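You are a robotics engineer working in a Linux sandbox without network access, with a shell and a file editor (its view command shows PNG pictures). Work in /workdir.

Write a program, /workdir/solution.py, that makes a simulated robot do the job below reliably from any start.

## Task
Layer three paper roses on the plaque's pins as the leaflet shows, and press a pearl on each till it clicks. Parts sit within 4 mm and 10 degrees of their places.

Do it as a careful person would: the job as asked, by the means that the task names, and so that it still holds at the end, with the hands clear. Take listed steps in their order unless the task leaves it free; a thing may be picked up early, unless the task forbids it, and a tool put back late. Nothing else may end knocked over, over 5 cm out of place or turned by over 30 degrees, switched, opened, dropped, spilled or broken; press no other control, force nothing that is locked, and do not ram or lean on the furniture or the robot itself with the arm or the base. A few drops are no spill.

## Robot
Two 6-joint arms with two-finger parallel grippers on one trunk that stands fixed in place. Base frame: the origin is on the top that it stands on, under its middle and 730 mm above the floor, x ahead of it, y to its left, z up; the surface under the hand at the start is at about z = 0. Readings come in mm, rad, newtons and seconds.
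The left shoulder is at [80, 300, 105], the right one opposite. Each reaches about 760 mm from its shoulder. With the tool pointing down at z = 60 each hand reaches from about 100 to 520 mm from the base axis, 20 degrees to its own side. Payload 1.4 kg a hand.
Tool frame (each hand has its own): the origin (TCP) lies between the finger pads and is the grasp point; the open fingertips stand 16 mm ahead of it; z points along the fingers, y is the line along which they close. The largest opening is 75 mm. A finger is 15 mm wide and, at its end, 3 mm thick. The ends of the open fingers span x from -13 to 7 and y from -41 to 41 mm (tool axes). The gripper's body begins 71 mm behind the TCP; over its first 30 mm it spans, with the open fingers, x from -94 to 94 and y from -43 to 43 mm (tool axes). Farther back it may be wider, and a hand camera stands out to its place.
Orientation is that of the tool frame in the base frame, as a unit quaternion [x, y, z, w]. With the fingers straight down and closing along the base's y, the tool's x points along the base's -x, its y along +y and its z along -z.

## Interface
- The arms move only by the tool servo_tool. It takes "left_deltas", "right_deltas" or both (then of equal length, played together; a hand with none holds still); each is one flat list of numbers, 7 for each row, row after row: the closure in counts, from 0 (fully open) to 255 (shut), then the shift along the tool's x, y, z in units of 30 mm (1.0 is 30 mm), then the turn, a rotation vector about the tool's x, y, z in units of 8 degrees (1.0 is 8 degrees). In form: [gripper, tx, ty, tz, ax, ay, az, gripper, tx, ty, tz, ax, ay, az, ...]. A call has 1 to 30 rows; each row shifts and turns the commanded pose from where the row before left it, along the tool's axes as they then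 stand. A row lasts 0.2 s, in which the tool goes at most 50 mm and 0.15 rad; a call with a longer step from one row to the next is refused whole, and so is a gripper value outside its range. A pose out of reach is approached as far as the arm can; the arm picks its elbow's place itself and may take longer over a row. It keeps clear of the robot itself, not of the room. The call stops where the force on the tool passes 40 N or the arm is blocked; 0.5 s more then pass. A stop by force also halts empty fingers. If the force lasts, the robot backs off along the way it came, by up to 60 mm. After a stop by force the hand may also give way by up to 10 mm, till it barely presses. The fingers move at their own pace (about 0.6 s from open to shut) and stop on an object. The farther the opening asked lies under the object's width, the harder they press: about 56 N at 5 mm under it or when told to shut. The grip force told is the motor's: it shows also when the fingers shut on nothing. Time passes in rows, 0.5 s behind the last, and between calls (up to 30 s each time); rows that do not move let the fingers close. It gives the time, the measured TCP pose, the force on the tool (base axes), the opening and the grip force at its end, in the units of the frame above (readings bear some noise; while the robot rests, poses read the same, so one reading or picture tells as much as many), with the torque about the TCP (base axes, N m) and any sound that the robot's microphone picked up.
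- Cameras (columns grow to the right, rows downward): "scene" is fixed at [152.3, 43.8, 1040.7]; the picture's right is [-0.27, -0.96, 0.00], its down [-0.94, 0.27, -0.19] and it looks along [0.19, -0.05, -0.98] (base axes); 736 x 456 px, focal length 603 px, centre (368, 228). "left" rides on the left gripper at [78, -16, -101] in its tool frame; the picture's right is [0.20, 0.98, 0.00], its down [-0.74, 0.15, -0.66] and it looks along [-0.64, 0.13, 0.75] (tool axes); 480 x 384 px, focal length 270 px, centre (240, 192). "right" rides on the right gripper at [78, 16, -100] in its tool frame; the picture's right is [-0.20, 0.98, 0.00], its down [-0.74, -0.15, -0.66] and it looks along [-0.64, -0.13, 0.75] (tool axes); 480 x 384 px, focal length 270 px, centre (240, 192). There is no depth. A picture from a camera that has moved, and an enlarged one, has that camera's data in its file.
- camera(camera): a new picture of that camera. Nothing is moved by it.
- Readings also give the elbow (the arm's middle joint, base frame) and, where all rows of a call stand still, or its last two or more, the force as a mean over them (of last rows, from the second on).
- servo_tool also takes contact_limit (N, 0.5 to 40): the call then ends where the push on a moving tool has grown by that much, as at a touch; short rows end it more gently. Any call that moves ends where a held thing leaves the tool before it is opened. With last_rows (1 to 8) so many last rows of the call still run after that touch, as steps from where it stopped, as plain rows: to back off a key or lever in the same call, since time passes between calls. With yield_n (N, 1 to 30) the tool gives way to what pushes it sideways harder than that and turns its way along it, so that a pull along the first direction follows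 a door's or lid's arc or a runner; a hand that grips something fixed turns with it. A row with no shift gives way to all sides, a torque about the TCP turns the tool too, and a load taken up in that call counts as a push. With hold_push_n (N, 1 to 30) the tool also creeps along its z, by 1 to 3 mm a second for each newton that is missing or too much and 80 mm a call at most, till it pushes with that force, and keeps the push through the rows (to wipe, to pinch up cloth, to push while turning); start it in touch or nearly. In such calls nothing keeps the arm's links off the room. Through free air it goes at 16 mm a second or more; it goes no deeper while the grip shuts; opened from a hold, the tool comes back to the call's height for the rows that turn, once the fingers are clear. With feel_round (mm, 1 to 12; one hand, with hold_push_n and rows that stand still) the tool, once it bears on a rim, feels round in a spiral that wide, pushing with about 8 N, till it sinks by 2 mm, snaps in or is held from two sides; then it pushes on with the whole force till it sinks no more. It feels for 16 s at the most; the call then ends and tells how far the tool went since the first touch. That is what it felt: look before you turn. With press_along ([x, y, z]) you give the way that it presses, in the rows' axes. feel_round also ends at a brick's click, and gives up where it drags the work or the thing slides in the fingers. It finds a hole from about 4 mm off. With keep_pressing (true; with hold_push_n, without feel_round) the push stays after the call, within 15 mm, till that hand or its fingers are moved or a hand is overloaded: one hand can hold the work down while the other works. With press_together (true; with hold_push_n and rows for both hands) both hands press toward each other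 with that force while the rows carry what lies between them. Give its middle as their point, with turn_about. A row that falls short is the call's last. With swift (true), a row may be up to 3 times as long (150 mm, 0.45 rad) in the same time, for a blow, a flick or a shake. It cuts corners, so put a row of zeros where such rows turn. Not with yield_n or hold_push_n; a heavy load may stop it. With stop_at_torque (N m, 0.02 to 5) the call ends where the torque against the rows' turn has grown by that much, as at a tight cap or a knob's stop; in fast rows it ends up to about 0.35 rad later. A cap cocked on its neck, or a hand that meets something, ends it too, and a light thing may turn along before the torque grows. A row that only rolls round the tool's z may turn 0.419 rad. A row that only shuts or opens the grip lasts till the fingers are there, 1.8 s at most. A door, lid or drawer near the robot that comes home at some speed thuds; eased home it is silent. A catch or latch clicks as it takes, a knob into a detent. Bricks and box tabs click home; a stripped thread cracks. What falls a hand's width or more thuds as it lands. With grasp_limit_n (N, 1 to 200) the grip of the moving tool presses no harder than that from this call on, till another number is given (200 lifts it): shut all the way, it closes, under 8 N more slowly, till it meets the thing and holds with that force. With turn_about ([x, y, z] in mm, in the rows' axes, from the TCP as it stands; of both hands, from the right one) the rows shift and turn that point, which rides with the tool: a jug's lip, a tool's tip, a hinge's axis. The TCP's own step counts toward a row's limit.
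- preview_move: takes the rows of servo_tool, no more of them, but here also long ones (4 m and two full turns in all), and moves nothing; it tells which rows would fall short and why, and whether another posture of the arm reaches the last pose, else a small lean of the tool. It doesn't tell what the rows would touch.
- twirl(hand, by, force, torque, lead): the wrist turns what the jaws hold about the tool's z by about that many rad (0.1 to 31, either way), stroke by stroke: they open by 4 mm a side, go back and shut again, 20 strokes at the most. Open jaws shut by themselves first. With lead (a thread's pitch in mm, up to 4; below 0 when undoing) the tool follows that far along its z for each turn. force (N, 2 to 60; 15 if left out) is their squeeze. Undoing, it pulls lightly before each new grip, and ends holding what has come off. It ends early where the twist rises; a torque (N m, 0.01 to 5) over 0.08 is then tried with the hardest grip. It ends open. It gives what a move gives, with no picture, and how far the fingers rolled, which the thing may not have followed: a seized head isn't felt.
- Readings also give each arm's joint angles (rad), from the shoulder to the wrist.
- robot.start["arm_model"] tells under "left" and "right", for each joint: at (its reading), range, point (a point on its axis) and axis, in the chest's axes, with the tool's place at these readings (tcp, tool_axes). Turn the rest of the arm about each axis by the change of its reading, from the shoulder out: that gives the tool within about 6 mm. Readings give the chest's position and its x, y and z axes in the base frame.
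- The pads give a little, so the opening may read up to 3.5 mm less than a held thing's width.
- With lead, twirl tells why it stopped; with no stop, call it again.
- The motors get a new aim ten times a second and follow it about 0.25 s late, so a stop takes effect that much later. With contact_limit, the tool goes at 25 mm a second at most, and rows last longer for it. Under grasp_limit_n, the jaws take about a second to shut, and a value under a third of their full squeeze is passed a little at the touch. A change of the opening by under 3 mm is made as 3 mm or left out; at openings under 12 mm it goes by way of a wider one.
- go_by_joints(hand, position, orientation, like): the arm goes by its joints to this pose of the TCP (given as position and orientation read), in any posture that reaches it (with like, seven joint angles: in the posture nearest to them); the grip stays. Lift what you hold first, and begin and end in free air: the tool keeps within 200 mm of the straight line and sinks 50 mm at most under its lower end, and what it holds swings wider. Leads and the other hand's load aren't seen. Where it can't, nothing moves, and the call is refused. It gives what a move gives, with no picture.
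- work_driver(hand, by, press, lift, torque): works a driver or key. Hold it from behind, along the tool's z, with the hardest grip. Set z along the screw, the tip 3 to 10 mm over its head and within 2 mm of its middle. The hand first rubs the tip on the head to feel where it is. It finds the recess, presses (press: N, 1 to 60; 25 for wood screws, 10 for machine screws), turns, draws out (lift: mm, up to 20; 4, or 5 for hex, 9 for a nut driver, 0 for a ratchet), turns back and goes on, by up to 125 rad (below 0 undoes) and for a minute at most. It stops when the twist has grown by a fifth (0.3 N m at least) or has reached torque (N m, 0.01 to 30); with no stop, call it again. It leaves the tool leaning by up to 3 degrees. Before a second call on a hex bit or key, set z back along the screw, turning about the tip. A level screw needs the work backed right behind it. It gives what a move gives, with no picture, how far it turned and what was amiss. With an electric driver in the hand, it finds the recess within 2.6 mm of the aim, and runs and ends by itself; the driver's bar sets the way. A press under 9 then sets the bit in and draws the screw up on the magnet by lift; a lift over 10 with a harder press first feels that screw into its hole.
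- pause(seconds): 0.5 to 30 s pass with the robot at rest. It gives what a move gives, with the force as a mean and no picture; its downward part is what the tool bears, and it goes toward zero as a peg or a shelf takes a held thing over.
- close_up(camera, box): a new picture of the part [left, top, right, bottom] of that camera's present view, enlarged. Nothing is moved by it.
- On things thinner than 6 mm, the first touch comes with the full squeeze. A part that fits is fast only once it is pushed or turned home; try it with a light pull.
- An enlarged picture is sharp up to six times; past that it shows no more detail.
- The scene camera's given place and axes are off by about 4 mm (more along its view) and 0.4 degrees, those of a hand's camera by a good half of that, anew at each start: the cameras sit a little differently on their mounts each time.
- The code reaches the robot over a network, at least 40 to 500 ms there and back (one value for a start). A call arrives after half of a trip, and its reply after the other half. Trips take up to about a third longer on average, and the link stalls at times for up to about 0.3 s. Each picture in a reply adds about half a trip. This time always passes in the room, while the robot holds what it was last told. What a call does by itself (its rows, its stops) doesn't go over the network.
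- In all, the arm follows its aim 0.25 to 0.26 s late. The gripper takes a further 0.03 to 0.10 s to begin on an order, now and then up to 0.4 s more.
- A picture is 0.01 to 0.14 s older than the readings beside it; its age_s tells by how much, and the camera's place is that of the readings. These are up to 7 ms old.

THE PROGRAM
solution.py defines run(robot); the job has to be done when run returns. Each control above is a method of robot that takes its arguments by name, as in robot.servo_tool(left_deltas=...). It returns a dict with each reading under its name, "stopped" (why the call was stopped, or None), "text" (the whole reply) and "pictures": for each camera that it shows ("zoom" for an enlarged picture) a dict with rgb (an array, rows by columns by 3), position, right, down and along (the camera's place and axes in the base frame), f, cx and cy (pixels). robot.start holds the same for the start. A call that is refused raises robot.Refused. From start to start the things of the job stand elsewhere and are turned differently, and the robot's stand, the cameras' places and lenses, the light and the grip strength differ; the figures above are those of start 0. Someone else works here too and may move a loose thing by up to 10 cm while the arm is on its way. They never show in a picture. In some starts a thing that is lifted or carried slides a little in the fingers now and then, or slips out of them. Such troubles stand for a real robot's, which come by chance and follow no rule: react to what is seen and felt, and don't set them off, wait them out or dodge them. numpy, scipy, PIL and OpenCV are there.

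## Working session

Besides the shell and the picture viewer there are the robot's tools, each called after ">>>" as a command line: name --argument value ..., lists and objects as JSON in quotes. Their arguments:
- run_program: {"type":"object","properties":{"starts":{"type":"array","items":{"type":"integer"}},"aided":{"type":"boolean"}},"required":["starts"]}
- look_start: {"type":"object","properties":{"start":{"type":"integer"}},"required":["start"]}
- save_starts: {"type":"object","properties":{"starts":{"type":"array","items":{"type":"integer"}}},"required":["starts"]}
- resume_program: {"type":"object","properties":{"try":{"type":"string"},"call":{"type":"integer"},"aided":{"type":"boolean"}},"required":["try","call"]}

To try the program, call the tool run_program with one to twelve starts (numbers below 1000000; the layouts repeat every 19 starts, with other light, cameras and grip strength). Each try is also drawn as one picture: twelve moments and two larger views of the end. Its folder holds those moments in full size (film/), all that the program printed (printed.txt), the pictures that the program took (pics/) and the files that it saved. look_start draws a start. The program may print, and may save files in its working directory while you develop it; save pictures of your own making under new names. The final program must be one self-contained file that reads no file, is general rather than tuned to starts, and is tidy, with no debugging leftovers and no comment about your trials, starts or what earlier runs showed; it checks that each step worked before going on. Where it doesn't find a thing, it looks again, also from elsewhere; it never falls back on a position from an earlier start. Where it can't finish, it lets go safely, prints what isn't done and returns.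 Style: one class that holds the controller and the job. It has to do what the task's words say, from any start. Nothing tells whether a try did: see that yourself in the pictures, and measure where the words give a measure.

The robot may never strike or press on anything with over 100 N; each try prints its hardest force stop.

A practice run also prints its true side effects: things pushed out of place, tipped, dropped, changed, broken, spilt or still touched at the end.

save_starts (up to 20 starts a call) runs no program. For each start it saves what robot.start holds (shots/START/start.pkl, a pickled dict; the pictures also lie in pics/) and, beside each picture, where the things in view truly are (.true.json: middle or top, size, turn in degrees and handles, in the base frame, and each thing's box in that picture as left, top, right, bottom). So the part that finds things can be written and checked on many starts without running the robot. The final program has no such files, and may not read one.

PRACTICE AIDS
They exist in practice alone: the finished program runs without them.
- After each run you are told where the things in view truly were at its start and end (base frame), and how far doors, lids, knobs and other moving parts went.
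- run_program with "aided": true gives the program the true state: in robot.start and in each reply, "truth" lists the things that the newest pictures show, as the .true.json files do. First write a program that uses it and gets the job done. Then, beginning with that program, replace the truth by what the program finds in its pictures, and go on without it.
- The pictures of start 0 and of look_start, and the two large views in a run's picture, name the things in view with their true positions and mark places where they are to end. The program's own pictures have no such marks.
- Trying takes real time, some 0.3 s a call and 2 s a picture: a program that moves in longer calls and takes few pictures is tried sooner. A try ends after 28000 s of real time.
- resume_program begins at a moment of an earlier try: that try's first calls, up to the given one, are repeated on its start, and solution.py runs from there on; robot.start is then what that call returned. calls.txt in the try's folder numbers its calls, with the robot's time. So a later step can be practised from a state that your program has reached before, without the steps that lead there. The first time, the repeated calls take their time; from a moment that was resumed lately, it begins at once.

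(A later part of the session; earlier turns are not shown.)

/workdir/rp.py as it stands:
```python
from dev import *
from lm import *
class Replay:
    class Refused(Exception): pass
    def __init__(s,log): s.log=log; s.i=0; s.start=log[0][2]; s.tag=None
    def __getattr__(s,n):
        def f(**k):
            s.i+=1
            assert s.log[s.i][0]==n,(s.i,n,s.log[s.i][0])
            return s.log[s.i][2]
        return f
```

```bash
cd /workdir && cat src/f_round.py src/g_hold.py src/h_job.py src/z_tail.py
```

```text
    # ---------------------------------------------------------------- looking round

    def round_foot(self, hand, radius, outward, height, lean):
        """Tool pose at a distance from the arm's foot, so many degrees to its own side."""
        heading = np.radians(outward) * (1 if hand.side == "left" else -1)
        place = self.foot(hand) + radius * np.array([np.cos(heading), np.sin(heading)])
        return pose_with(attitude(heading, np.radians(lean)), np.r_[place, height])

    def park(self, hand):
        if not hand.parked:
            self.go(hand, [self.round_foot(hand, 170, 20, 170, 15)], rise=120 - self.lowest(self.tool(hand)))
            hand.parked = True

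    def travel(self, hand, pose):
        """Take the tool up, over and down to a pose, with the other hand out of the way."""
        for other in self.hands.values():
            if other is not hand:
                self.park(other)
        hand.parked = False
        here = self.tool(hand)
        way = difference(pose, here)
        if np.hypot(*way[:2]) < 10 and np.linalg.norm(way[3:]) < 0.2:
            return self.go(hand, [pose])
        rise, fall = (CLEAR_HEIGHT - self.lowest(each) for each in (here, pose))
        return self.go(hand, [lifted(pose, fall)] * int(fall > 5) + [pose], rise=rise)

    def calibrate(self, hand):
        """Learn an arm's errors over the mat, and tie the arm to the mat's middle. Gives the views."""
        views = [self.view_of(self.robot.start["pictures"][hand.side])]
        self.fit_mount(hand, views)
        self.locate(hand, views[0])
        for place in FIRST_LOOKS:
            self.go(hand, [self.round_foot(hand, *place)])
            views.append(self.look(hand))
        self.park(hand)
        lines = np.round(np.vstack([view.on_grid for view in views]) / GRID).astype(int)
        if len(lines) < 200:
            raise RuntimeError("the mat is not in view")
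        ahead = np.convolve(np.bincount(lines[:, 0].clip(0)), np.ones(int(2 * MAT_HALF[0] / GRID))).argmax()
        rows, counts = np.unique(lines[:, 1], return_counts=True)
        side = 1 if hand.side == "left" else -1
        last_lines = np.array([ahead, side * (side * rows[counts >= 8]).max()]) * GRID
        middle = last_lines - (MAT_HALF - GRID / 2) * (1, side)
        self.mat = middle if self.mat is None else self.mat
        hand.errors[18:20] += self.mat - middle
        hand.knows_mat = True
        for view in views:
            view.pose[:2, 3] += self.mat - middle
        return views

    def look_at(self, place, height=110.0):
        """Look at a place of the table from above, with the nearer hand; from higher up beyond the mat's ends."""
        hand = self.nearest_hand(place)
        radius = np.clip(self.distance(hand, place) - 30, 140, 430)
        outward = np.degrees(self.bearing(hand, place)) * (1 if hand.side == "left" else -1)
        height += 25 * (abs(place[1] - self.mat[1]) > MAT_HALF[1] - 80)
        self.travel(hand, self.round_foot(hand, radius, np.clip(outward, -75, 75), height, -8 * (radius < 220)))
        if hand.opening < FULL_OPENING - 5:
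            self.set_grip(hand, FULL_OPENING)
        return hand, self.look(hand)

    def search(self, is_found, near, rounds=3):
        """Look the table over, from near a place outward and then again from elsewhere, till something is found."""
        for offset, height in (((0, 0), 110), ((-60, 80), 140), ((10, -50), 105))[:rounds]:
            last = np.asarray(near[:2])
            places = [last, *(np.mgrid[-170:151:160, -400:401:160].reshape(2, -1).T + self.mat + offset)]
            while places and not is_found():
                hand = self.nearest_hand(last)
                cost = [np.linalg.norm(each - last) + np.linalg.norm(each - near[:2]) + 150 * (self.nearest_hand(each) is not hand)
                        for each in places]
                last = places.pop(int(np.argmin(cost)))
                self.observe(*self.look_at(last, height))
        return is_found()

    # ---------------------------------------------------------------- taking and setting down

    def settle(self, hand, point, goal, sideways, upward, tries=4):
        """Bring a point of the tool to a goal, going by the arm's readings; True if it was there already."""
        for count in range(tries):
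            place = carry(self.tool(hand), point)
            miss = goal - place
            if np.hypot(*miss[:2]) < sideways and abs(miss[2]) < upward:
                return count == 0
            self.shift(hand, place, miss * [1, 1, abs(miss[2]) > 0.7 * upward])
        return False

    def inspect(self, hand, part):
        """Look closely at a part; False if it is gone or doesn't lie as was thought."""
        view = self.look(hand)
        self.observe(hand, view, part)
        centre, axis = part.centre, part.axis
        close = self.enlarge(hand, view, centre, WIDTHS[part.kind] / 2 + 16)
        self.read_colours(close, close.scale)
        part.sightings = [close] if part.kind == "pearl" else part.sightings[-2:] + [close]
        self.fit_part(part)
        if len(part.sightings) > 1 and min(self.judge(part, each)[1] for each in part.sightings) < 0.85:
            part.sightings = [close]
            self.fit_part(part)
        if not self.is_borne_out(part, close):
            self.forget(part)
            self.observe(hand, view)
            return False
        sure = part.axis[2] == 1 or part.kind == "pearl" or len(part.sightings) > 1
        return sure and np.linalg.norm(part.centre - centre) < 6 and part.axis @ axis > 0.975

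    def pick(self, plan):
        """Close the fingers on a part; False if that didn't work."""
        hand, part = plan.hand, plan.part
        width, before = WIDTHS[part.kind], part.centre
        self.travel(hand, lifted(plan.pose, 32))
        self.set_grip(hand, width + SPARE_OPENING)
        if not self.inspect(hand, part):
            return False
        plan.pose = nudged(plan.pose, np.r_[part.centre - before, 0, 0, 0])
        self.go(hand, [lifted(plan.pose, 1.5)], 10)
        self.settle(hand, (0, 0, TIP), carry(plan.pose, (0, 0, TIP)), 1.3, 1.2)
        self.set_grip(hand, 0, 8, grasp_limit_n=SQUEEZE[part.kind])
        if not -4 < hand.opening - width < (5 if part.kind == "pearl" else 2):
            self.misses.append(part.centre)
            self.forget(part)
            self.let_go(hand, width + SPARE_OPENING)
            return False
        plan.pose, plan.width, hand.load = self.tool(hand), hand.opening, plan
        self.forget(part)
        return True

    def let_go(self, hand, opening):
        """Open the fingers and lift them clear."""
        hand.load = None
        self.set_grip(hand, opening, 2)
        self.go(hand, [], 15, 32)

    def put_down(self, plan):
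        """Set the held part down on a free spot, and see how it lies there."""
        hand, part = plan.hand, plan.part
        held = inverse(plan.pose) @ frame(standing(part.axis), part.centre)
        pose = self.plan_put(plan, plan.lean if plan.end is None else plan.end)
        if pose is None:
            raise RuntimeError("there is no room to set it down")
        self.travel(hand, lifted(pose, 20))
        self.look(hand)
        self.go(hand, [lifted(pose, 1.5)], 10)
        self.settle(hand, (0, 0, TIP), carry(pose, (0, 0, TIP)), 4.0, 1.0)
        self.last_seen[part.kind, part.colour] = (self.tool(hand) @ held)[:3, 3]
        self.let_go(hand, WIDTHS[part.kind] + SPARE_OPENING)
        self.set_grip(hand, FULL_OPENING)
        self.observe(hand, self.look(hand))

    # ---------------------------------------------------------------- building the roses

    def measure_hold(self, plan):
        """Find the base of a part in the tool's frame, while it is held but still stands on the ground."""
        hand, part = plan.hand, plan.part
        view = self.look(hand)
        tool, base = self.tool(hand), part.centre - MIDDLE * UP
        base = carry(tool, carry(inverse(tool), base) * (1, 0, 1))
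        close = self.enlarge(hand, view, base + HUB * UP, 15)
        pixel, clarity = self.find_mark(close, part.kind, base, UP, 3.5)
        plan.base, plan.axis = carry(inverse(tool), on_level(close, pixel, part.centre[2] - MIDDLE)), UP @ tool[:3, :3]
        plan.clarity = clarity  # DEV
        if clarity < 1.3 or abs(plan.base[1]) > 2:
            raise RuntimeError("it doesn't sit straight in the fingers")

    def slide(self, plan, view):
        """How far the held part has slid in the fingers."""
        tool = self.tool(plan.hand)
        base = carry(tool, plan.base)
        close = self.enlarge(plan.hand, view, base + HUB * UP, 15)
        pixel = self.find_mark(close, plan.part.kind, base, tool[:3, :3] @ plan.axis, 3.5)[0]
        plan.slid = (pixel - project(close, base)) / close.scale  # DEV
        return np.linalg.norm(pixel - project(close, base)) / close.scale

    def look_at_plaque(self, hand):
        view = self.look(hand)
        self.sees_plaque = self.track_plaque(view)
        if not self.sees_plaque:
            raise RuntimeError("the plaque isn't where it was")
        return view

    def line_up(self, hand, point, index, offset, gap, tolerance):
        """By eye, bring a point of the tool a gap above an offset from a pin's tip, on the arc that the shoulder lowers it along."""
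        for count in range(14):
            self.look_at_plaque(hand)
            place = carry(self.tool(hand), point)
            miss, arc = self.pin(index) + offset - place, self.levers(hand, place)[:, 1]
            if np.linalg.norm(miss - arc / arc[2] * miss[2]) < tolerance * (1 + count / 12) and abs(miss[2] + gap) < 2.5:
                break
            self.shift(hand, place, miss + arc / arc[2] * gap, 2.2)

    def sink(self, hand, point, height):
        """Lower a point of the tool to a height by the shoulder alone, but don't push on where it stalls."""
        heights = [np.inf, np.inf, carry(self.tool(hand), point)[2]]
        while heights[-1] > height and heights[-1] < heights[-3] - 1.0:
            self.follow(hand, [self.by_shoulder(hand, -np.clip(heights[-1] - height + 1, 2.5, 4.0))])
            heights.append(carry(self.tool(hand), point)[2])

    def thread(self, plan):
        """Slide the held part onto its pin."""
        hand, index, is_pearl = plan.hand, plan.index, plan.part.kind == "pearl"
        wanted, enough = (5.0, 4.0) if is_pearl else (6.5, 4.5)

        def depth():
            return PIN_TOP - carry(self.tool(hand), plan.base)[2]

        for outward in (0.0, 1.0, -1.0):
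            self.travel(hand, self.over_pin(hand, index, plan.lean, plan.base, 8))
            if self.slide(plan, self.look_at_plaque(hand)) > 0.7:
                raise RuntimeError("it has slid in the fingers")
            offset = np.r_[outward * unit(self.pin(index)[:2] - self.foot(hand)), -2.5]
            self.settle(hand, plan.base, self.pin(index) + offset + 7.5 * UP, 1.5, 2.5, 2)
            self.line_up(hand, plan.base, index, offset, 7.0, 0.45)
            self.sink(hand, plan.base, PIN_TOP - wanted)
            if is_pearl and depth() < wanted:
                self.bear_down(hand, 22, lambda: depth() > wanted)
            if self.has_clicked or (self.slide(plan, self.look_at_plaque(hand)) < 1.2 and depth() > enough):
                return
        raise RuntimeError("it doesn't go on its pin")

    def is_on_pin(self, kind, index):
        """Whether a look at a pin shows a pearl on it, or its topmost hub as high as the next layer's should be."""
        pin = self.pin(index)
        hand = min(self.hands.values(), key=lambda hand: np.linalg.norm(self.tool(hand)[:3, 3] - pin))
        self.travel(hand, self.over_pin(hand, index, 0, (0, 0, TIP), 36))
        view = self.look_at_plaque(hand)
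        pin, hub = self.pin(index), PLAQUE_TOP + self.heights[index] * PITCH + HUB
        close = self.enlarge(hand, view, np.r_[pin[:2], hub], 22)
        close.slopes = slopes(close, 1.3)
        if kind == "pearl":
            centres = pin + np.mgrid[-1:1.1:0.25, -1:1.1:0.25, -2:4.1:0.5].reshape(3, -1).T
            self.seat_info = self.pearl_edges(close, centres, UP + 0 * centres).max()  # DEV
            return self.pearl_edges(close, centres, UP + 0 * centres).max() > 0.7
        toward = unit((close.pose[:3, 3] - pin) * (1, 1, 0))
        spokes = circle(1)[circle(1) @ toward > 0.2]
        rises, plays = np.mgrid[PLAQUE_TOP - PIN_TOP:0:0.25, -0.9:0.91:0.15].reshape(2, -1, 1, 1)
        arcs = pin + rises * UP + plays * np.cross(UP, toward) + HOLE * spokes
        score = np.sqrt(edge_strength(close.slopes, *outline(close, arcs, np.cross(UP, spokes)))).mean(1)
        self.seat_info = PIN_TOP + rises[score.argmax()].item() - hub, score.max() / np.median(score)  # DEV
        return abs(PIN_TOP + rises[score.argmax()].item() - hub) < 0.45 * PITCH and score.max() > 1.8 * np.median(score)

    def press(self, index):
        """Press the pearl on a pin with the shut fingertips till it clicks."""
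        hand, tips, top = self.nearest_hand(self.pin(index)), np.array([1.5, 0, TIP]), PEARL - 6.5

        def is_through():
            miss = carry(self.tool(hand), tips) - self.pin(index)
            return self.has_clicked or miss[2] < top - 6.5 or np.hypot(*miss[:2]) > 4.5

        self.set_grip(hand, 0, 4)
        for most in (38, 46, 54):
            self.travel(hand, self.over_pin(hand, index, 0, tips, top + 7))
            self.line_up(hand, tips, index, top * UP, 4.0, 0.8)
            self.settle(hand, tips, self.pin(index) + (top - 0.5) * UP, 1.5, 1.0, 2)
            self.bear_down(hand, most, is_through)
            if self.has_clicked:
                return
        raise RuntimeError("the pearl doesn't click")

    # ---------------------------------------------------------------- the job

    def locate_plaque(self, views=()):
        """Find the plaque in these views, and else look the mat over for it."""
        views = list(views)
        for offset in ((-50, 0), (-50, 160), (-50, -160), (-130, 80), (-130, -80), (70, 80), (70, -80), (-50, 0)):
            guess = self.find_plaque(views)
            if guess is not None:
                self.plaque = guess
                views.append(self.look_at(guess[:2])[1])
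                self.sees_plaque = self.track_plaque(views[-1])
                if self.sees_plaque:
                    return
            views.append(self.look_at(self.mat + offset, 150)[1])
        raise RuntimeError("the plaque is not in view")

    def free(self, hand):
        """Get a hand under control and empty after a step that failed."""
        plan = hand.load
        if plan:
            self.last_seen[plan.part.kind, plan.part.colour] = self.tool(hand)[:3, 3]
            self.note(self.robot.pause(seconds=0.8))
            if self.has_clicked or hand.opening < plan.width - 5:
                hand.load = None
                self.set_grip(hand, plan.width + 8, 4)
        if hand.adrift:
            self.regain(hand)
        if hand.load:
            self.put_down(plan)

    def recover(self):
        for hand in self.hands.values():
            self.free(hand)
        if not self.sees_plaque:
            self.locate_plaque()

    def bring(self, kind, index, variety):
        """One try at leaving a part on a pin; False where the part only was set upright or looked at anew."""
        colour = dict(leaf="green", pearl="white").get(kind, ROSES[index])
        server = self.nearest_hand(self.pin(index))

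        def candidates():
            return [part for part in self.parts if (part.kind, part.colour) == (kind, colour)]

        def effort(part):
            misses = sum(np.linalg.norm(part.centre - place) < 15 for place in self.misses)
            return self.distance(server, part.centre) - 150 * (part.axis[2] == 1) + 200 * misses

        if not self.search(candidates, self.last_seen.get((kind, colour), self.pin(index))):
            raise LookupError("it is nowhere to be seen")
        plan = self.plan(min(candidates(), key=effort), index, variety)
        if not self.pick(plan):
            return False
        if plan.end is not None:
            self.put_down(plan)
            return False
        self.measure_hold(plan)
        self.last_seen[kind, colour] = self.pin(index)
        self.thread(plan)
        self.let_go(plan.hand, WIDTHS[kind] + 8)
        return True

    def add(self, kind, index):
        """Put a part on a pin, and press it home if it is a pearl; where a try fails, try in other ways."""
        trouble, may_be_on, self.has_clicked = "it can't be taken", False, False
        for attempt in range(24):
            try:
                self.recover()
                if self.has_clicked or (may_be_on and self.is_on_pin(kind, index)):
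                    if kind == "pearl" and not self.has_clicked:
                        self.press(index)
                    self.heights[index] += 1
                    return
                may_be_on = self.bring(kind, index, max(attempt - 3, 0) * 2.0)
            except (RuntimeError, self.robot.Refused) as error:
                trouble, may_be_on = error, True
                self.trouble(error)  # DEV
        raise LookupError(trouble)

    def build(self):
        """Go through the leaflet's steps; a rose for which one fails gets no further parts."""
        self.locate_plaque([view for hand in self.hands.values() for view in self.calibrate(hand)])
        self.search(lambda: len(self.parts) >= len(STEPS) * len(ROSES), self.mat + (0, MAT_HALF[1]), 1)
        for step, kind in enumerate(STEPS):
            for index, colour in enumerate(ROSES):
                try:
                    if self.heights[index] == step:
                        self.add(kind, index)
                except LookupError as error:
                    print(f"Giving up the {NAMES[kind]} of the {colour} rose: {error}.")

    def withdraw(self, hand):
        """Set down what a hand still holds, and take it clear of the work."""
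        try:
            self.free(hand)
            self.park(hand)
        except (RuntimeError, self.robot.Refused) as error:
            print(f"The {hand.side} hand lets go where it is: {error}.")
            self.robot.servo_tool(**{hand.side + "_deltas": [0] * 7 * 4})

    def run(self):
        try:
            self.build()
        except (RuntimeError, self.robot.Refused) as error:
            print(f"Giving up: {error}.")
        for hand in sorted(self.hands.values(), key=lambda hand: hand.parked):
            self.withdraw(hand)
        for colour, count in zip(ROSES, self.heights):
            missing = ", ".join(NAMES[kind] for kind in STEPS[count:])
            print(f"Not done on the {colour} rose: {missing}." if missing else f"The {colour} rose is done.")


def run(robot):
    RoseJob(robot).run()
```

```bash
cd /workdir && cat dev.py devsol.py ed.py exp1.py
```

```text
import sys,pickle,time,traceback; sys.path.insert(0,'/workdir')
from core import *
np.set_printoptions(precision=2,suppress=True,linewidth=220)
def pack(r):
    r=dict(r); r['pictures']={k:dict(v,rgb=None,jpg=cv2.imencode('.jpg',np.asarray(v['rgb'])[...,::-1],[cv2.IMWRITE_JPEG_QUALITY,97,cv2.IMWRITE_JPEG_SAMPLING_FACTOR,cv2.IMWRITE_JPEG_SAMPLING_FACTOR_444])[1].tobytes()) for k,v in (r.get('pictures') or {}).items()}; return r
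def unjpg(b): return np.ascontiguousarray(cv2.imdecode(np.frombuffer(b,np.uint8),1)[...,::-1])
class Spy:
    def __init__(s,robot): s.r=robot; s.start=robot.start; s.Refused=robot.Refused; s.log=[('start',{},robot.start)]; s.out=open('out.txt','w',buffering=1); s.clock=0; s.tag=None; s.budget=400; s.f=open('log.stream','wb'); s.done=0
    def __getattr__(s,n):
        def f(**k):
            if len(s.log)>s.budget: raise KeyboardInterrupt('budget')
            s.save()
            try: r=getattr(s.r,n)(**k)
            except s.Refused as e: s.p('   !! refused',n,e); raise
            s.log.append((n,dict(k,tag=s.tag),pack(r))); s.clock=r.get('clock',s.clock)
            extra=[l for l in r['text'].split('\n') if not l.startswith(('clock','left_','right_','chest','left joints allow','right joints allow'))]
            if n not in('camera','close_up') and (r['stopped'] or extra): s.p('   !!',n,r['stopped'],extra)
            return r
        return f
    def p(s,*a): print(f'[{len(s.log)-1:3d} {s.clock:5.0f}]',*[round(float(x),2) if isinstance(x,(float,np.floating)) else x for x in a],file=s.out)
    def save(s):
        while s.done<len(s.log): pickle.dump(s.log[s.done],s.f); s.log[s.done]=None; s.done+=1
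        s.f.flush()
rad=np.radians
def bearing(H,p): return np.arctan2(p[1]-H.points[0,1],p[0]-H.points[0,0])
def held(R,tip,off=(0,0,TIP)): return frame(R,np.asarray(tip,float)-R@off)
def desc(p): return f"{p.kind} {p.colour} {p.centre.round(1)} tilt {np.degrees(np.arccos(p.axis[2])):.0f} az {np.degrees(np.arctan2(p.axis[1],p.axis[0])):.0f} n{len(p.sightings)} q{np.round(getattr(p,'quality',0),2)}"
def pdesc(J,pl):
    R=pl.pose[:3,:3]; return f"{pl.hand.side} head {np.degrees(np.arctan2(-R[0,1],R[1,1])):.0f} (bear {np.degrees(J.bearing(pl.hand,pl.part.centre)):.0f} r {J.distance(pl.hand,pl.part.centre):.0f}) lean {np.degrees(pl.lean):.0f} end {None if pl.end is None else round(np.degrees(pl.end))} crowd {J.crowding(pl.pose[None],pl.part)[0]:.1f}"

class Dev(RoseJob):
    def stash(s,v,**k):
        s.robot.log[-1][1]['view']={**{a:b for a,b in vars(v).items() if a not in('free','maps','on_grid','rgb','slopes')},'grid':len(getattr(v,'on_grid',())),'mat':s.mat,'plaque':s.plaque,'heights':list(s.heights),**k}; v.call=len(s.robot.log)-1
    def look(s,h):
        v=super().look(h); s.stash(v,tool=s.tool(h),mount=h.mount,opening=h.opening); return v
    def enlarge(s,h,v,p,r):
        z=super().enlarge(h,v,p,r); s.stash(z,point=p,tool=s.tool(h),mount=h.mount,opening=h.opening,why=sys._getframe(1).f_code.co_name,load=h.load and h.load.part.kind); return z
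    def name_blob(s,close,kinds,colour,centre):
        r=super().name_blob(close,kinds,colour,centre)
        s.robot.p('   unnamed',kinds,colour,centre.round()) if r is None else s.robot.p('   found',desc(r))
        return r
    def trouble(s,e): s.robot.p('TROUBLE',repr(e),[f.name for f in traceback.extract_tb(e.__traceback__)][2:])
    def add(s,kind,index):
        s.robot.p('=====',kind,index); s.robot.tag=(kind,index); return super().add(kind,index)
    def plan(s,*a):
        t=time.process_time(); pl=super().plan(*a); s.robot.p('plan',desc(pl.part),'|',pdesc(s,pl),f'{time.process_time()-t:.1f}s'); return pl
    def inspect(s,h,p):
        r=super().inspect(h,p); s.robot.p('  inspect',r,desc(p)); return r
    def pick(s,pl):
        r=super().pick(pl); s.robot.p('  pick',r,'opening',pl.hand.opening); return r
    def put_down(s,pl):
        s.robot.p('  put_down'); super().put_down(pl); s.robot.p('  put at',s.last_seen[pl.part.kind,pl.part.colour])
    def measure_hold(s,pl):
        try: super().measure_hold(pl)
        finally: s.robot.p('  hold',getattr(pl,'base',None),'tilt',np.degrees(getattr(pl,'axis',UP)[:2]),'clarity',getattr(pl,'clarity',None))
    def slide(s,pl,v):
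        try: return super().slide(pl,v)
        finally: s.robot.p('  check',getattr(pl,'slid',None),'base-pin',carry(s.tool(pl.hand),pl.base)-s.pin(pl.index),'axis',np.degrees((s.tool(pl.hand)[:3,:3]@pl.axis)[:2]),'open',pl.hand.opening)
    def line_up(s,h,point,index,offset,gap,tol):
        n=len(s.robot.log); super().line_up(h,point,index,offset,gap,tol); s.robot.p('  lined',len(s.robot.log)-n,'calls',carry(s.tool(h),point)-s.pin(index),'plaque',s.plaque*[1,1,57.3])
    def sink(s,h,point,height):
        n=len(s.robot.log); super().sink(h,point,height); s.robot.p('  sunk',len(s.robot.log)-n,'calls',carry(s.tool(h),point)[2]-height)
    def bear_down(s,h,most,thru):
        a=s.tool(h)[:3,3]; super().bear_down(h,most,thru); s.robot.p('  bore',most,s.tool(h)[:3,3]-a,'clicked',s.has_clicked)
    def track_plaque(s,v):
        a=s.plaque; r=super().track_plaque(v)
        if not r or np.linalg.norm((s.plaque-a)*[1,1,100])>1: s.robot.p('   plaque',r,(s.plaque-a)*[1,1,57.3],v.plaque_fit)
        return r
    def is_on_pin(s,*a):
        r=super().is_on_pin(*a); s.robot.p('  seated',r,getattr(s,'seat_info','')); return r
def getview(log,i):
    v=Record(**log[i][1]['view']); v.rgb=list(log[i][2]['pictures'].values())[0]['rgb']; h=Record(side=v.side,mount=v.mount,opening=v.opening); v.free=RoseJob.free_of_gripper(h,v)
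    J=RoseJob(None); J.mat,J.plaque,J.heights=v.mat,v.plaque,v.heights; return J,v
import sys,os; sys.path.insert(0,'/workdir')
from dev import *
class Flipper(Dev):
    def add(J,kind,index):
        if (kind,index)==('leaf',0): flips(J.robot,J)
        if kind=='pearl': raise KeyboardInterrupt('enough')
        return super().add(kind,index)
def flips(S,J):
    for n,kind in enumerate(('small','medium','large','leaf')*2):
      try:
        J.recover(); S.tag=('flip',kind)
        c=[p for p in J.parts if p.kind==kind and p.axis[2]==1 and not hasattr(p,'done')]
        p=min(c,key=lambda p:J.distance(J.nearest_hand(p.centre),p.centre)); H=J.nearest_hand(p.centre)
        opts=[(J.crowding(J.grasp(p,h,rad(-36))[None],p)[0]+J.strain(H,J.grasp(p,h,rad(-36))),h) for h in rad(np.arange(0,360,10))]
        pl=Record(part=p,hand=H,pose=J.grasp(p,min(opts)[1],rad(-36)),lean=rad(-36),end=0,index=1)
        if min(opts)[0]>10 or not J.pick(pl): continue
        spots=np.mgrid[-40:81:20,-300:301:20].reshape(2,-1).T+J.mat; spots=spots[(J.distance(H,spots)>340)&(J.distance(H,spots)<440)]
        sp=spots[J.gaps(np.c_[spots,9+0*spots[:,0]],None).argmax()]; b=J.bearing(H,sp)
        J.travel(H,pose_with(attitude(b,0),np.r_[sp,150]))
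        J.go(H,[pose_with(attitude(b,rad(l)),np.r_[sp,z]) for l,z in((45,160),(85,165),(100,165))])
        H.load=None; J.set_grip(H,75,4)
        J.go(H,[pose_with(attitude(b,rad(l)),np.r_[sp,z]) for l,z in((85,170),(45,160),(0,120))])
        n0=set(map(id,J.parts)); J.observe(H,J.look(H)); new=[q for q in J.parts if id(q) not in n0]
        S.p('DROPPED',kind,'at',sp,[desc(q) for q in new])
        for q in new[:1]: q.done=1
      except (RuntimeError,S.Refused,ValueError) as e: J.trouble(e)
def run(robot):
    S=Spy(robot); S.budget=1500; n=int(os.getcwd().split('start')[-1])
    J=(Flipper if 900<=n<1000 else Dev)(S)
    try: J.run()
    except BaseException as e: S.p('END',traceback.format_exc())
    S.p('done',J.heights,'cpu',time.process_time()); S.save()
def sub(f,a,b,n=1):
    s=open('/workdir/src/'+f).read(); assert s.count(a)==n,(f,a,s.count(a)); open('/workdir/src/'+f,'w').write(s.replace(a,b))
def method(f,name,text):
    import re
    s=open('/workdir/src/'+f).read()
    m=re.search(r'(    @staticmethod\n)?    def '+name+r'\(.*?(?=\n\n    (?:def |@static|# ----)|\n*\Z)',s,re.S); assert m,name
    open('/workdir/src/'+f,'w').write(s[:m.start()]+text.strip('\n')+s[m.end():])
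import sys,os; sys.path.insert(0,'/workdir')
from dev import *
def truth(S,name):
    t=S.log[-1][2].get('truth') or []
    c=[x for x in t if x['name']==name]
    return c
def run(robot):
    S=Spy(robot); S.budget=1700; J=Dev(S); n=int(os.getcwd().split('start')[-1]); rng=np.random.default_rng(n)
    try:
        J.locate_plaque([view for hand in J.hands.values() for view in J.calibrate(hand)])
        J.search(lambda: len(J.parts)>=15,J.mat+(0,380),1)
        for kind,count in (('large',44),('medium',12),('leaf',10),('small',10)):
            c=[p for p in J.parts if p.kind==kind and p.axis[2]==1 and p.centre[2]>15]
            p=min(c,key=lambda p:abs(J.distance(J.nearest_hand(p.centre),p.centre)-300)); H=J.nearest_hand(p.centre); W=WIDTHS[kind]
            name='green leaf layer' if kind=='leaf' else f'{kind} {p.colour} petal layer'
            for k in range(count):
              try:
                head=J.bearing(H,p.centre)+rad(rng.uniform(-35,35)); lean=rad(rng.choice([0,8,16]) if kind in('large','leaf') else 0); depth=rng.choice([1,1,.55,1.25]); off=rng.uniform(-1.5,1.5); sq=int(rng.choice([2,4,4,8]))
                J.travel(H,lifted(J.grasp(p,head,lean,depth),32)); J.set_grip(H,W+14)
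                J.inspect(H,p)
                if not any(q is p for q in J.parts): J.parts.append(p)
                pose=J.grasp(p,head,lean,depth)@frame(None,(0,off,0))
                J.go(H,[lifted(pose,1.5)],10); J.settle(H,(0,0,TIP),carry(pose,(0,0,TIP)),2.5,1.2)
                def meas():
                    v=J.look(H); t=min(truth(S,name),key=lambda t:np.linalg.norm(np.array(t['centre'])-p.centre)); T=J.tool(H); base=p.centre-7*UP
                    z=J.enlarge(H,v,base+HUB*UP,15); px,cl=J.find_mark(z,kind,base,UP,4.5)
                    return dict(call=len(S.log)-1,base=carry(inverse(T),on_level(z,px,9)),world=on_level(z,px,9),tilt=t['tilt'],yaw=t['yaw'],c=t['centre'],tip=carry(T,(0,0,TIP)),opening=H.opening,tool=T)
                a=meas(); J.set_grip(H,0,8,grasp_limit_n=sq); b=meas()
                J.set_grip(H,W+8,3); J.set_grip(H,0,8,grasp_limit_n=sq); c2=meas()
                J.let_go(H,W+14)
                S.p('TRIAL',kind,'lean',round(np.degrees(lean)),'depth',depth,'sq',sq,'tipz',a['tip'][2],'phase',round((a['yaw']-np.degrees(head))%360),'pre',a['base'][:2],'| post',b['base'][:2],'tilt',b['tilt'],'open',b['opening'],'| again',c2['base'][:2],'tilt',c2['tilt'])
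                pickle.dump((kind,lean,depth,sq,head,a,b,c2),open('trials.pkl','ab'))
                p.centre=np.r_[c2['world'][:2],16]; p.sightings=[]
              except (RuntimeError,S.Refused) as e: J.trouble(e); J.recover()
    except BaseException as e: S.p('END',traceback.format_exc())
    S.save()
```

```bash
cd /workdir && ls runs | tail -22; grep -n "meet\|TROUBLE" runs/019_start13/out.txt | cut -c1-330 | head -12; echo; grep -n -B6 -m1 "other arm" runs/019_start13/out.txt | cut -c1-260; cat t64.py
```

```text
018_start11
018_start2
018_start4
018_start5
018_start6
018_start7
018_start9
018_start900
018_start901
018_start903
019_start12
019_start13
019_start14
019_start15
019_start16
019_start17
019_start18
019_start6
019_start901
019_start903
020_start16
020_start18
55:[183   287]    !! servo_tool None ['left hand out of reach, approached as far as the arm can: row 30 (row 30: the arm would meet the other arm; short by 5.0 mm and 0.0 rad)']
56:[183   287] TROUBLE RuntimeError("the arm can't get there") ['pick', 'pick', 'travel', 'go', 'follow', 'play_aims']
59:[189   298]    !! servo_tool None ['left hand out of reach, approached as far as the arm can: row 13 (row 13: the arm would meet the other arm; short by 3.0 mm and 0.0 rad)']
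60:[189   298] TROUBLE RuntimeError("the arm can't get there") ['pick', 'pick', 'travel', 'go', 'follow', 'play_aims']
63:[195   309]    !! servo_tool None ['left hand out of reach, approached as far as the arm can: row 13 (row 13: the arm would meet the other arm; short by 3.0 mm and 0.0 rad)']
64:[195   309] TROUBLE RuntimeError("the arm can't get there") ['pick', 'pick', 'travel', 'go', 'follow', 'play_aims']
67:[201   319]    !! servo_tool None ['left hand out of reach, approached as far as the arm can: row 13 (row 13: the arm would meet the other arm; short by 4.0 mm and 0.0 rad)']
68:[201   319] TROUBLE RuntimeError("the arm can't get there") ['pick', 'pick', 'travel', 'go', 'follow', 'play_aims']
69:[202   320]    !! servo_tool None ['left hand out of reach, approached as far as the arm can: row 1 (row 1: the arm would meet the other arm; short by 4.0 mm and 0.017 rad)']
70:[202   320] TROUBLE RuntimeError("the arm can't get there") ['free', 'regain', 'go', 'follow', 'play_aims']
71:[203   321]    !! servo_tool None ['left hand out of reach, approached as far as the arm can: row 1 (row 1: the arm would meet the other arm; short by 5.0 mm and 0.017 rad)']
72:[203   321] TROUBLE RuntimeError("the arm can't get there") ['free', 'regain', 'go', 'follow', 'play_aims']

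49-[169   262]   lined 3 calls [1.55 0.42 5.84] plaque [ 339.84 -109.81   -0.03]
50-[174   270]   sunk 5 calls -3.84
51-[176   270]   check [0.04 0.14] base-pin [  0.6    0.04 -10.69] axis [2.22 1.57] open 56.5
52-[181   276]   seated True (0.0, np.float64(3.019595234236439))
53-[181   276] ===== large 0
54-[181   276] plan large pink [ 149.7 -218.2    7. ] tilt 0 az -0 n1 q[0.98 0.97 0.   0.  ] | left head -80 (bear -81 r 516) lean 20 end None crowd 0.0 0.4s
55:[183   287]    !! servo_tool None ['left hand out of reach, approached as far as the arm can: row 30 (row 30: the arm would meet the other arm; short by 5.0 mm and 0.0 rad)']
from rp import *
def trials(pat='runs/020*'):
    for d in sorted(glob.glob(pat)):
        if not os.path.exists(d+'/trials.pkl'): continue
        f=open(d+'/trials.pkl','rb')
        while 1:
            try: yield (d[5:],*pickle.load(f))
            except EOFError: break
if __name__=='__main__':
  np.set_printoptions(precision=1,suppress=True,formatter={'float':lambda x:f'{x:5.1f}'})
  T=list(trials())
  for kind in ('large','medium','leaf','small'):
    print(kind)
    for run,k,lean,depth,sq,head,a,b,c in sorted([t for t in T if t[1]==kind],key=lambda t:t[6]['base'][1]):
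        if kind=='large' or b['tilt']>2: print(run[-2:],f"L{np.degrees(lean):2.0f} z{a['tip'][2]:4.1f} s{sq} pre",a['base'][:2],'d',b['base'][:2]-a['base'][:2],f"t{b['tilt']:2d} | t{c['tilt']:2d}")
    print(len([t for t in T if t[1]==kind]))
```

```bash
cd /workdir && for d in runs/020_*; do grep TRIAL $d/out.txt | grep -v large | cut -c12-200 | head -34; break; done; cat ld.py
```

```text
 TRIAL medium lean 0 depth 1.25 sq 4 tipz 10.4 phase 147 pre [-2.3  0.9] | post [-1.61  0.38] tilt 1 open 34.7 | again [-1.1   0.21] tilt 0
 TRIAL medium lean 0 depth 0.55 sq 8 tipz 16.96 phase 170 pre [ 2.35 -1.01] | post [1.92 0.29] tilt 1 open 34.7 | again [2.   0.19] tilt 0
 TRIAL medium lean 0 depth 0.55 sq 8 tipz 16.55 phase 153 pre [ 1.49 -0.15] | post [1.8  0.12] tilt 0 open 34.3 | again [2.03 0.08] tilt 0
 TRIAL medium lean 0 depth 0.55 sq 4 tipz 15.64 phase 179 pre [3.1  0.25] | post [2.7  0.25] tilt 0 open 35.1 | again [3.09 0.1 ] tilt 0
 TRIAL medium lean 0 depth 1.0 sq 4 tipz 12.42 phase 167 pre [ 1.37 -0.19] | post [1.27 0.12] tilt 1 open 34.7 | again [0.91 0.15] tilt 0
 TRIAL medium lean 0 depth 1.0 sq 4 tipz 12.36 phase 119 pre [ 2.12 -0.16] | post [ 2.15 -0.04] tilt 0 open 34.7 | again [ 2.26 -0.02] tilt 0
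 TRIAL medium lean 0 depth 0.55 sq 2 tipz 15.02 phase 161 pre [ 2.3  -0.86] | post [2.06 0.18] tilt 0 open 34.7 | again [2.32 0.1 ] tilt 0
 TRIAL medium lean 0 depth 1.25 sq 8 tipz 10.4 phase 162 pre [ 3.87 -1.6 ] | post [3.39 0.65] tilt 3 open 34.3 | again [ 4.36 -0.03] tilt 1
] TRIAL medium lean 0 depth 1.0 sq 4 tipz 11.43 phase 149 pre [ 0.93 -1.37] | post [ 1.18 -0.15] tilt 3 open 34.7 | again [1.35 0.22] tilt 0
] TRIAL medium lean 0 depth 0.55 sq 8 tipz 16.04 phase 174 pre [ 0.1 -0.5] | post [-0.32  0.1 ] tilt 0 open 35.1 | again [-0.14  0.09] tilt 0
] TRIAL medium lean 0 depth 1.25 sq 2 tipz 10.39 phase 179 pre [1.92 0.5 ] | post [1.22 0.16] tilt 0 open 35.5 | again [1.28 0.11] tilt 0
] TRIAL medium lean 0 depth 1.25 sq 2 tipz 10.69 phase 174 pre [ 1.58 -1.63] | post [1.63 0.36] tilt 1 open 35.1 | again [1.46 0.21] tilt 0
] TRIAL leaf lean 8 depth 1.0 sq 4 tipz 12.88 phase 320 pre [5.35 0.77] | post [ 4.27 -0.48] tilt 2 open 57.3 | again [4.37 0.07] tilt 2
] TRIAL leaf lean 8 depth 1.25 sq 4 tipz 10.45 phase 335 pre [5.71 0.32] | post [ 5.18 -0.51] tilt 2 open 56.9 | again [ 5.24 -0.11] tilt 1
] TRIAL leaf lean 0 depth 1.0 sq 2 tipz 14.23 phase 302 pre [2.53 1.97] | post [ 1.13 -0.15] tilt 2 open 56.9 | again [ 1.54 -0.55] tilt 2
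] TRIAL leaf lean 0 depth 1.0 sq 2 tipz 13.28 phase 311 pre [2.89 0.14] | post [ 2.39 -0.48] tilt 2 open 57.3 | again [ 2.25 -0.05] tilt 2
] TRIAL leaf lean 16 depth 0.55 sq 8 tipz 18.13 phase 339 pre [9.02 2.31] | post [ 8.75 -0.47] tilt 1 open 56.9 | again [ 8.72 -0.23] tilt 1
] TRIAL leaf lean 0 depth 0.55 sq 2 tipz 14.96 phase 339 pre [1.24 0.58] | post [ 0.84 -0.59] tilt 1 open 57.3 | again [ 0.96 -0.3 ] tilt 1
] TRIAL leaf lean 8 depth 1.0 sq 4 tipz 12.75 phase 341 pre [5.42 0.25] | post [ 4.67 -0.76] tilt 2 open 56.9 | again [ 4.68 -0.3 ] tilt 2
] TRIAL leaf lean 8 depth 1.0 sq 4 tipz 13.77 phase 343 pre [5.72 3.87] | post [ 5.   -0.91] tilt 2 open 56.9 | again [ 5.06 -0.49] tilt 2
] TRIAL leaf lean 16 depth 1.0 sq 2 tipz 13.58 phase 330 pre [7.41 2.03] | post [ 6.68 -1.55] tilt 6 open 56.6 | again [ 7.48 -0.95] tilt 2
] TRIAL leaf lean 16 depth 1.25 sq 4 tipz 13.13 phase 341 pre [ 7.25 -0.46] | post [ 7.19 -0.62] tilt 0 open 57.3 | again [ 6.91 -0.58] tilt 1
] TRIAL small lean 0 depth 1.0 sq 4 tipz 13.69 phase 49 pre [1.87 2.73] | post [ 2.43 -0.39] tilt 1 open 24.2 | again [ 2.51 -0.56] tilt 1
] TRIAL small lean 0 depth 1.0 sq 8 tipz 13.95 phase 36 pre [ 0.97 -0.83] | post [ 0.82 -0.69] tilt 0 open 24.2 | again [ 0.6 -0.8] tilt 0
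] TRIAL small lean 0 depth 1.0 sq 8 tipz 13.39 phase 38 pre [ 0.05 -0.31] | post [-0.39 -0.68] tilt 0 open 24.2 | again [-0.12 -0.59] tilt 0
] TRIAL small lean 0 depth 1.0 sq 8 tipz 12.12 phase 10 pre [-0.42  0.37] | post [-0.85 -0.55] tilt 0 open 24.2 | again [-0.29 -0.5 ] tilt 0
] TRIAL small lean 0 depth 1.0 sq 4 tipz 13.1 phase 57 pre [0.58 1.15] | post [-0.46 -0.67] tilt 0 open 24.2 | again [-0.1 -0.6] tilt 0
] TRIAL small lean 0 depth 0.55 sq 8 tipz 16.02 phase 62 pre [0.23 0.15] | post [ 0.24 -0.6 ] tilt 0 open 24.2 | again [ 0.32 -0.64] tilt 0
] TRIAL small lean 0 depth 1.0 sq 4 tipz 14.07 phase 22 pre [0.23 1.23] | post [-0.04 -0.78] tilt 0 open 24.2 | again [-0.27 -0.75] tilt 0
] TRIAL small lean 0 depth 0.55 sq 8 tipz 15.43 phase 359 pre [-0.04 -0.35] | post [-0.49 -0.64] tilt 0 open 24.2 | again [ 0.05 -0.52] tilt 0
] TRIAL small lean 0 depth 1.0 sq 4 tipz 13.59 phase 360 pre [ 1.98 -0.61] | post [ 1.67 -0.65] tilt 0 open 24.6 | again [ 1.96 -0.52] tilt 0
] TRIAL small lean 0 depth 1.0 sq 8 tipz 13.68 phase 31 pre [ 1.96 -0.2 ] | post [ 2.02 -0.61] tilt 1 open 23.8 | again [ 1.71 -0.6 ] tilt 0
from rp import *
def layers():
    data=pickle.load(open('tmp/layers.pkl','rb'))
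    for d in data:
        v=d['view']; v.rgb=cv2.imdecode(v.jpg,1); h=Record(side=v.side,mount=v.mount,opening=v.opening); v.free=RoseJob.free_of_gripper(h,v)
        J=RoseJob(None); J.mat,J.plaque,J.heights=v.mat,v.plaque,v.heights; d['J']=J
        yield d
```

```bash
cd /workdir && python t64.py | cut -c1-100 | awk 'NR<=90 && NR%2==1'; cat rp.py; grep -n "" runs/019_start13/calls.txt | sed -n 200,206p | cut -c1-200
```

```text
large
16 L 0 z14.5 s4 pre [ -2.8  -3.1] d [ -2.8   3.9] t 0 | t 4
18 L 0 z16.0 s8 pre [  0.1  -1.8] d [ -3.3   3.4] t16 | t 3
18 L 8 z15.3 s4 pre [  2.1  -1.6] d [ -2.9   2.5] t12 | t92
16 L 8 z13.9 s4 pre [  3.9  -1.4] d [ -3.7   4.1] t13 | t 4
16 L 8 z11.6 s8 pre [  1.2  -1.3] d [ -2.4   2.0] t 7 | t 5
18 L 8 z13.1 s2 pre [  2.1  -1.1] d [ -2.3   1.6] t 6 | t 7
16 L 0 z13.5 s4 pre [  1.0  -1.0] d [ -2.2   3.7] t13 | t 5
16 L 0 z12.7 s4 pre [  0.6  -0.9] d [ -0.9   0.9] t 3 | t 4
16 L 8 z17.4 s4 pre [  4.7  -0.9] d [ -2.3   3.2] t11 | t 6
16 L 8 z13.8 s2 pre [  2.5  -0.9] d [ -1.4   2.5] t 7 | t11
16 L16 z13.1 s2 pre [  6.5  -0.8] d [ -2.6   2.6] t 6 | t 3
16 L 8 z13.7 s4 pre [  5.4  -0.8] d [ -1.9   1.9] t 4 | t 5
16 L 0 z15.0 s2 pre [  0.7  -0.7] d [ -0.2   0.9] t 1 | t 1
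16 L 0 z10.0 s4 pre [ -0.8  -0.6] d [ -0.8   1.5] t 4 | t 4
18 L 0 z16.6 s2 pre [  1.8  -0.6] d [ -0.6   1.3] t 5 | t 9
16 L16 z14.0 s2 pre [  5.2  -0.6] d [ -1.9   2.5] t 7 | t11
18 L16 z17.6 s8 pre [  4.8  -0.5] d [  0.2   0.8] t 0 | t 0
18 L16 z14.3 s2 pre [  5.1  -0.4] d [ -0.6   0.7] t 1 | t 2
18 L 0 z13.8 s8 pre [ -0.9  -0.3] d [ -0.5   0.9] t 3 | t 3
18 L16 z14.9 s4 pre [  6.2  -0.2] d [ -1.3   0.7] t 4 | t 4
18 L16 z14.0 s4 pre [  5.4  -0.1] d [ -0.6  -0.1] t 1 | t 1
18 L16 z12.8 s8 pre [  5.6  -0.1] d [ -1.5   0.5] t 3 | t 4
18 L 0 z12.3 s4 pre [  3.6   0.0] d [ -0.9   0.5] t 2 | t 4
16 L16 z16.7 s4 pre [  6.8   0.0] d [ -0.5   0.4] t 1 | t 1
16 L16 z14.0 s4 pre [  4.8   0.1] d [ -0.1   0.7] t 0 | t 0
16 L16 z16.5 s4 pre [  5.6   0.2] d [ -1.4   1.4] t 4 | t 4
16 L 0 z11.5 s8 pre [  1.3   0.2] d [ -0.3   0.3] t 1 | t 1
16 L16 z17.3 s4 pre [  5.3   0.3] d [ -0.4  -0.1] t 1 | t 2
18 L 8 z11.9 s4 pre [  4.1   0.3] d [ -0.0  -0.1] t 0 | t 1
16 L 8 z13.9 s4 pre [  2.0   0.4] d [ -0.6  -0.3] t 2 | t 3
16 L16 z13.1 s4 pre [  3.9   0.5] d [ -0.6  -0.2] t 1 | t 3
16 L 0 z15.7 s8 pre [  0.8   0.5] d [ -0.4   0.4] t 1 | t 2
18 L 0 z12.1 s2 pre [  1.3   0.6] d [ -1.0  -0.8] t 2 | t 4
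18 L16 z14.2 s4 pre [  4.3   0.7] d [ -1.2  -1.1] t 3 | t 3
18 L 0 z12.6 s2 pre [  1.4   0.7] d [ -1.3  -1.3] t 4 | t 4
18 L 0 z11.6 s2 pre [  0.6   0.8] d [ -1.0  -1.0] t 3 | t 3
18 L 0 z11.7 s4 pre [  1.8   0.8] d [ -0.7  -1.3] t 4 | t 5
18 L 0 z12.9 s2 pre [  0.7   1.1] d [ -1.0  -1.7] t 5 | t 6
18 L16 z13.2 s2 pre [  6.6   1.3] d [ -2.5  -2.3] t 6 | t 1
16 L 8 z15.0 s4 pre [  1.3   1.4] d [ -1.4  -1.3] t 5 | t 5
16 L16 z13.2 s4 pre [  3.9   1.5] d [ -3.4  -2.1] t11 | t 3
16 L16 z14.2 s4 pre [  5.9   1.5] d [ -1.7  -1.1] t 4 | t 1
16 L16 z16.0 s4 pre [  6.4   1.7] d [ -1.1  -1.9] t 8 | t10
16 L 8 z17.3 s2 pre [  3.2   3.2] d [  0.6  -3.1] t 2 | t 4
from dev import *
from lm import *
class Replay:
    class Refused(Exception): pass
    def __init__(s,log): s.log=log; s.i=0; s.start=log[0][2]; s.tag=None
    def __getattr__(s,n):
        def f(**k):
            s.i+=1
            assert s.log[s.i][0]==n,(s.i,n,s.log[s.i][0])
            return s.log[s.i][2]
        return f
200:200 315.7 s close_up
201:201 319.4 s servo_tool
202:202 320.3 s servo_tool
203:203 321.1 s servo_tool
204:204 322.0 s servo_tool
205:205 322.9 s servo_tool
206:206 323.7 s servo_tool
```

```bash
cd /workdir && cat > solution.py <<'E'
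import numpy as np
from scipy.spatial.transform import Rotation as R
def run(robot):
    r=robot.pause(seconds=0.5)
    def show(t,r): print(t,r['left_position'],r['left_joint angles'],r['stopped'],[l for l in r['text'].split('\n') if 'reach' in l])
    show('start',r); print(r['right_position'],r['right_joint angles'])
    Rm=R.from_quat(r['left_orientation']).as_matrix()
    for name,d in (('up',(0,0,10)),('own side',(0,10,0)),('ahead',(10,0,0)),('zero',(0,0,0))):
        t=Rm.T@np.array(d)/30
        p=robot.preview_move(left_deltas=[0,*t,0,0,0]*3); print('preview',name,[l for l in p['text'].split('\n') if not l.startswith(('left_','right_','chest','clock'))])
    for dz,dx in ((70,0),(70,40)):
        try:
            r2=robot.go_by_joints(hand='left',position=(np.array(r['left_position'])+(dx,0,dz)).tolist(),orientation=list(r['left_orientation']),like=list(r['left_joint angles'])); show(f'gbj {dz} {dx}',r2); break
        except robot.Refused as e: print('refused',dz,dx,e)
E
```

```text
(no output)
```

>>> resume_program --try "019_start13" --call 202

```text
start 13: the program ran to its end; ended at 322 s after 7 calls; force stops 0; side effects: none; picture: runs/021_start13/film.png
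truly, at the start (base frame, mm): green leaf layer middle [465.0, 201.0, 16.0], turned -3.0 degrees; green leaf layer middle [309.0, -355.0, 16.0], turned -117.0 degrees; green leaf layer middle [471.0, -307.0, 16.0], turned -29.0 degrees; large pink petal layer middle [140.0, -208.0, 7.0], turned -169.0 degrees; large yellow petal layer middle [185.0, 162.0, 7.0], turned -160.0 degrees; large teal petal layer middle [480.0, 88.0, 16.0], turned 65.0 degrees; medium pink petal layer middle [387.0, 118.0, 16.0], turned -129.0 degrees; medium yellow petal layer middle [513.0, -407.0, 16.0], turned 30.0 degrees; medium teal petal layer middle [340.0, 274.0, 16.0], turned 140.0 degrees; small pink petal layer middle [508.0, -144.0, 16.0], turned -156.0 degrees; small yellow petal layer middle [459.0, -164.0, 16.0], turned 3.0 degrees; small teal petal layer middle [342.0, -258.0, 16.0], turned 1.0 degrees; pearl cap middle [427.0, -48.0, 16.0], turned -176.0 degrees; pearl cap middle [465.0, -212.0, 16.0], turned -101.0 degrees; pearl cap middle [549.0, -314.0, 7.0], turned -135.0 degrees; brown project board middle [380.0, -100.0, 5.0], turned -90.0 degrees
truly, at the end (base frame, mm): green leaf layer middle [342.0, -172.0, 30.0], turned -75.0 degrees; green leaf layer middle [342.0, -29.0, 30.0], turned -61.0 degrees; green leaf layer middle [354.0, -100.0, 30.0], turned 5.0 degrees; large pink petal layer middle [140.0, -208.0, 7.0], turned -169.0 degrees; large yellow petal layer middle [185.0, 162.0, 7.0], turned -160.0 degrees; large teal petal layer middle [480.0, 88.0, 16.0], turned 65.0 degrees; medium pink petal layer middle [387.0, 118.0, 16.0], turned -129.0 degrees; medium yellow petal layer middle [513.0, -407.0, 16.0], turned 30.0 degrees; medium teal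 petal layer middle [340.0, 274.0, 16.0], turned 140.0 degrees; small pink petal layer middle [508.0, -144.0, 16.0], turned -156.0 degrees; small yellow petal layer middle [459.0, -164.0, 16.0], turned 3.0 degrees; small teal petal layer middle [342.0, -258.0, 16.0], turned 1.0 degrees; pearl cap middle [427.0, -48.0, 16.0], turned -173.0 degrees; pearl cap middle [465.0, -213.0, 16.0], turned -97.0 degrees; pearl cap middle [549.0, -314.0, 7.0], turned -135.0 degrees; wall plaque middle [330.0, -100.0, 31.0], turned -90.0 degrees
start [144.2, -205.2, 103.0] [1.414, 0.941, 0.0, 0.534, 1.318, 1.606, 0.026] None []
[222.3, -367.0, 187.7] [-0.34, -0.431, 0.0, 1.897, 1.377, 1.602, -0.084]
preview up ["left hand would fall short: row 2, 3 (row 2: the arm can't take that pose from this posture; short by 8.0 mm and 0.0 rad; no clear posture reaches the last pose from here; it does with the tool turned by [-0.14, -0.209, 0.052] rad about the base axes)"]
preview own side ['every row is in reach']
preview ahead ['every row is in reach']
preview zero ['every row is in reach']
refused 70 0 it found no way there; nothing moved
refused 70 40 it found no way there; nothing moved
```

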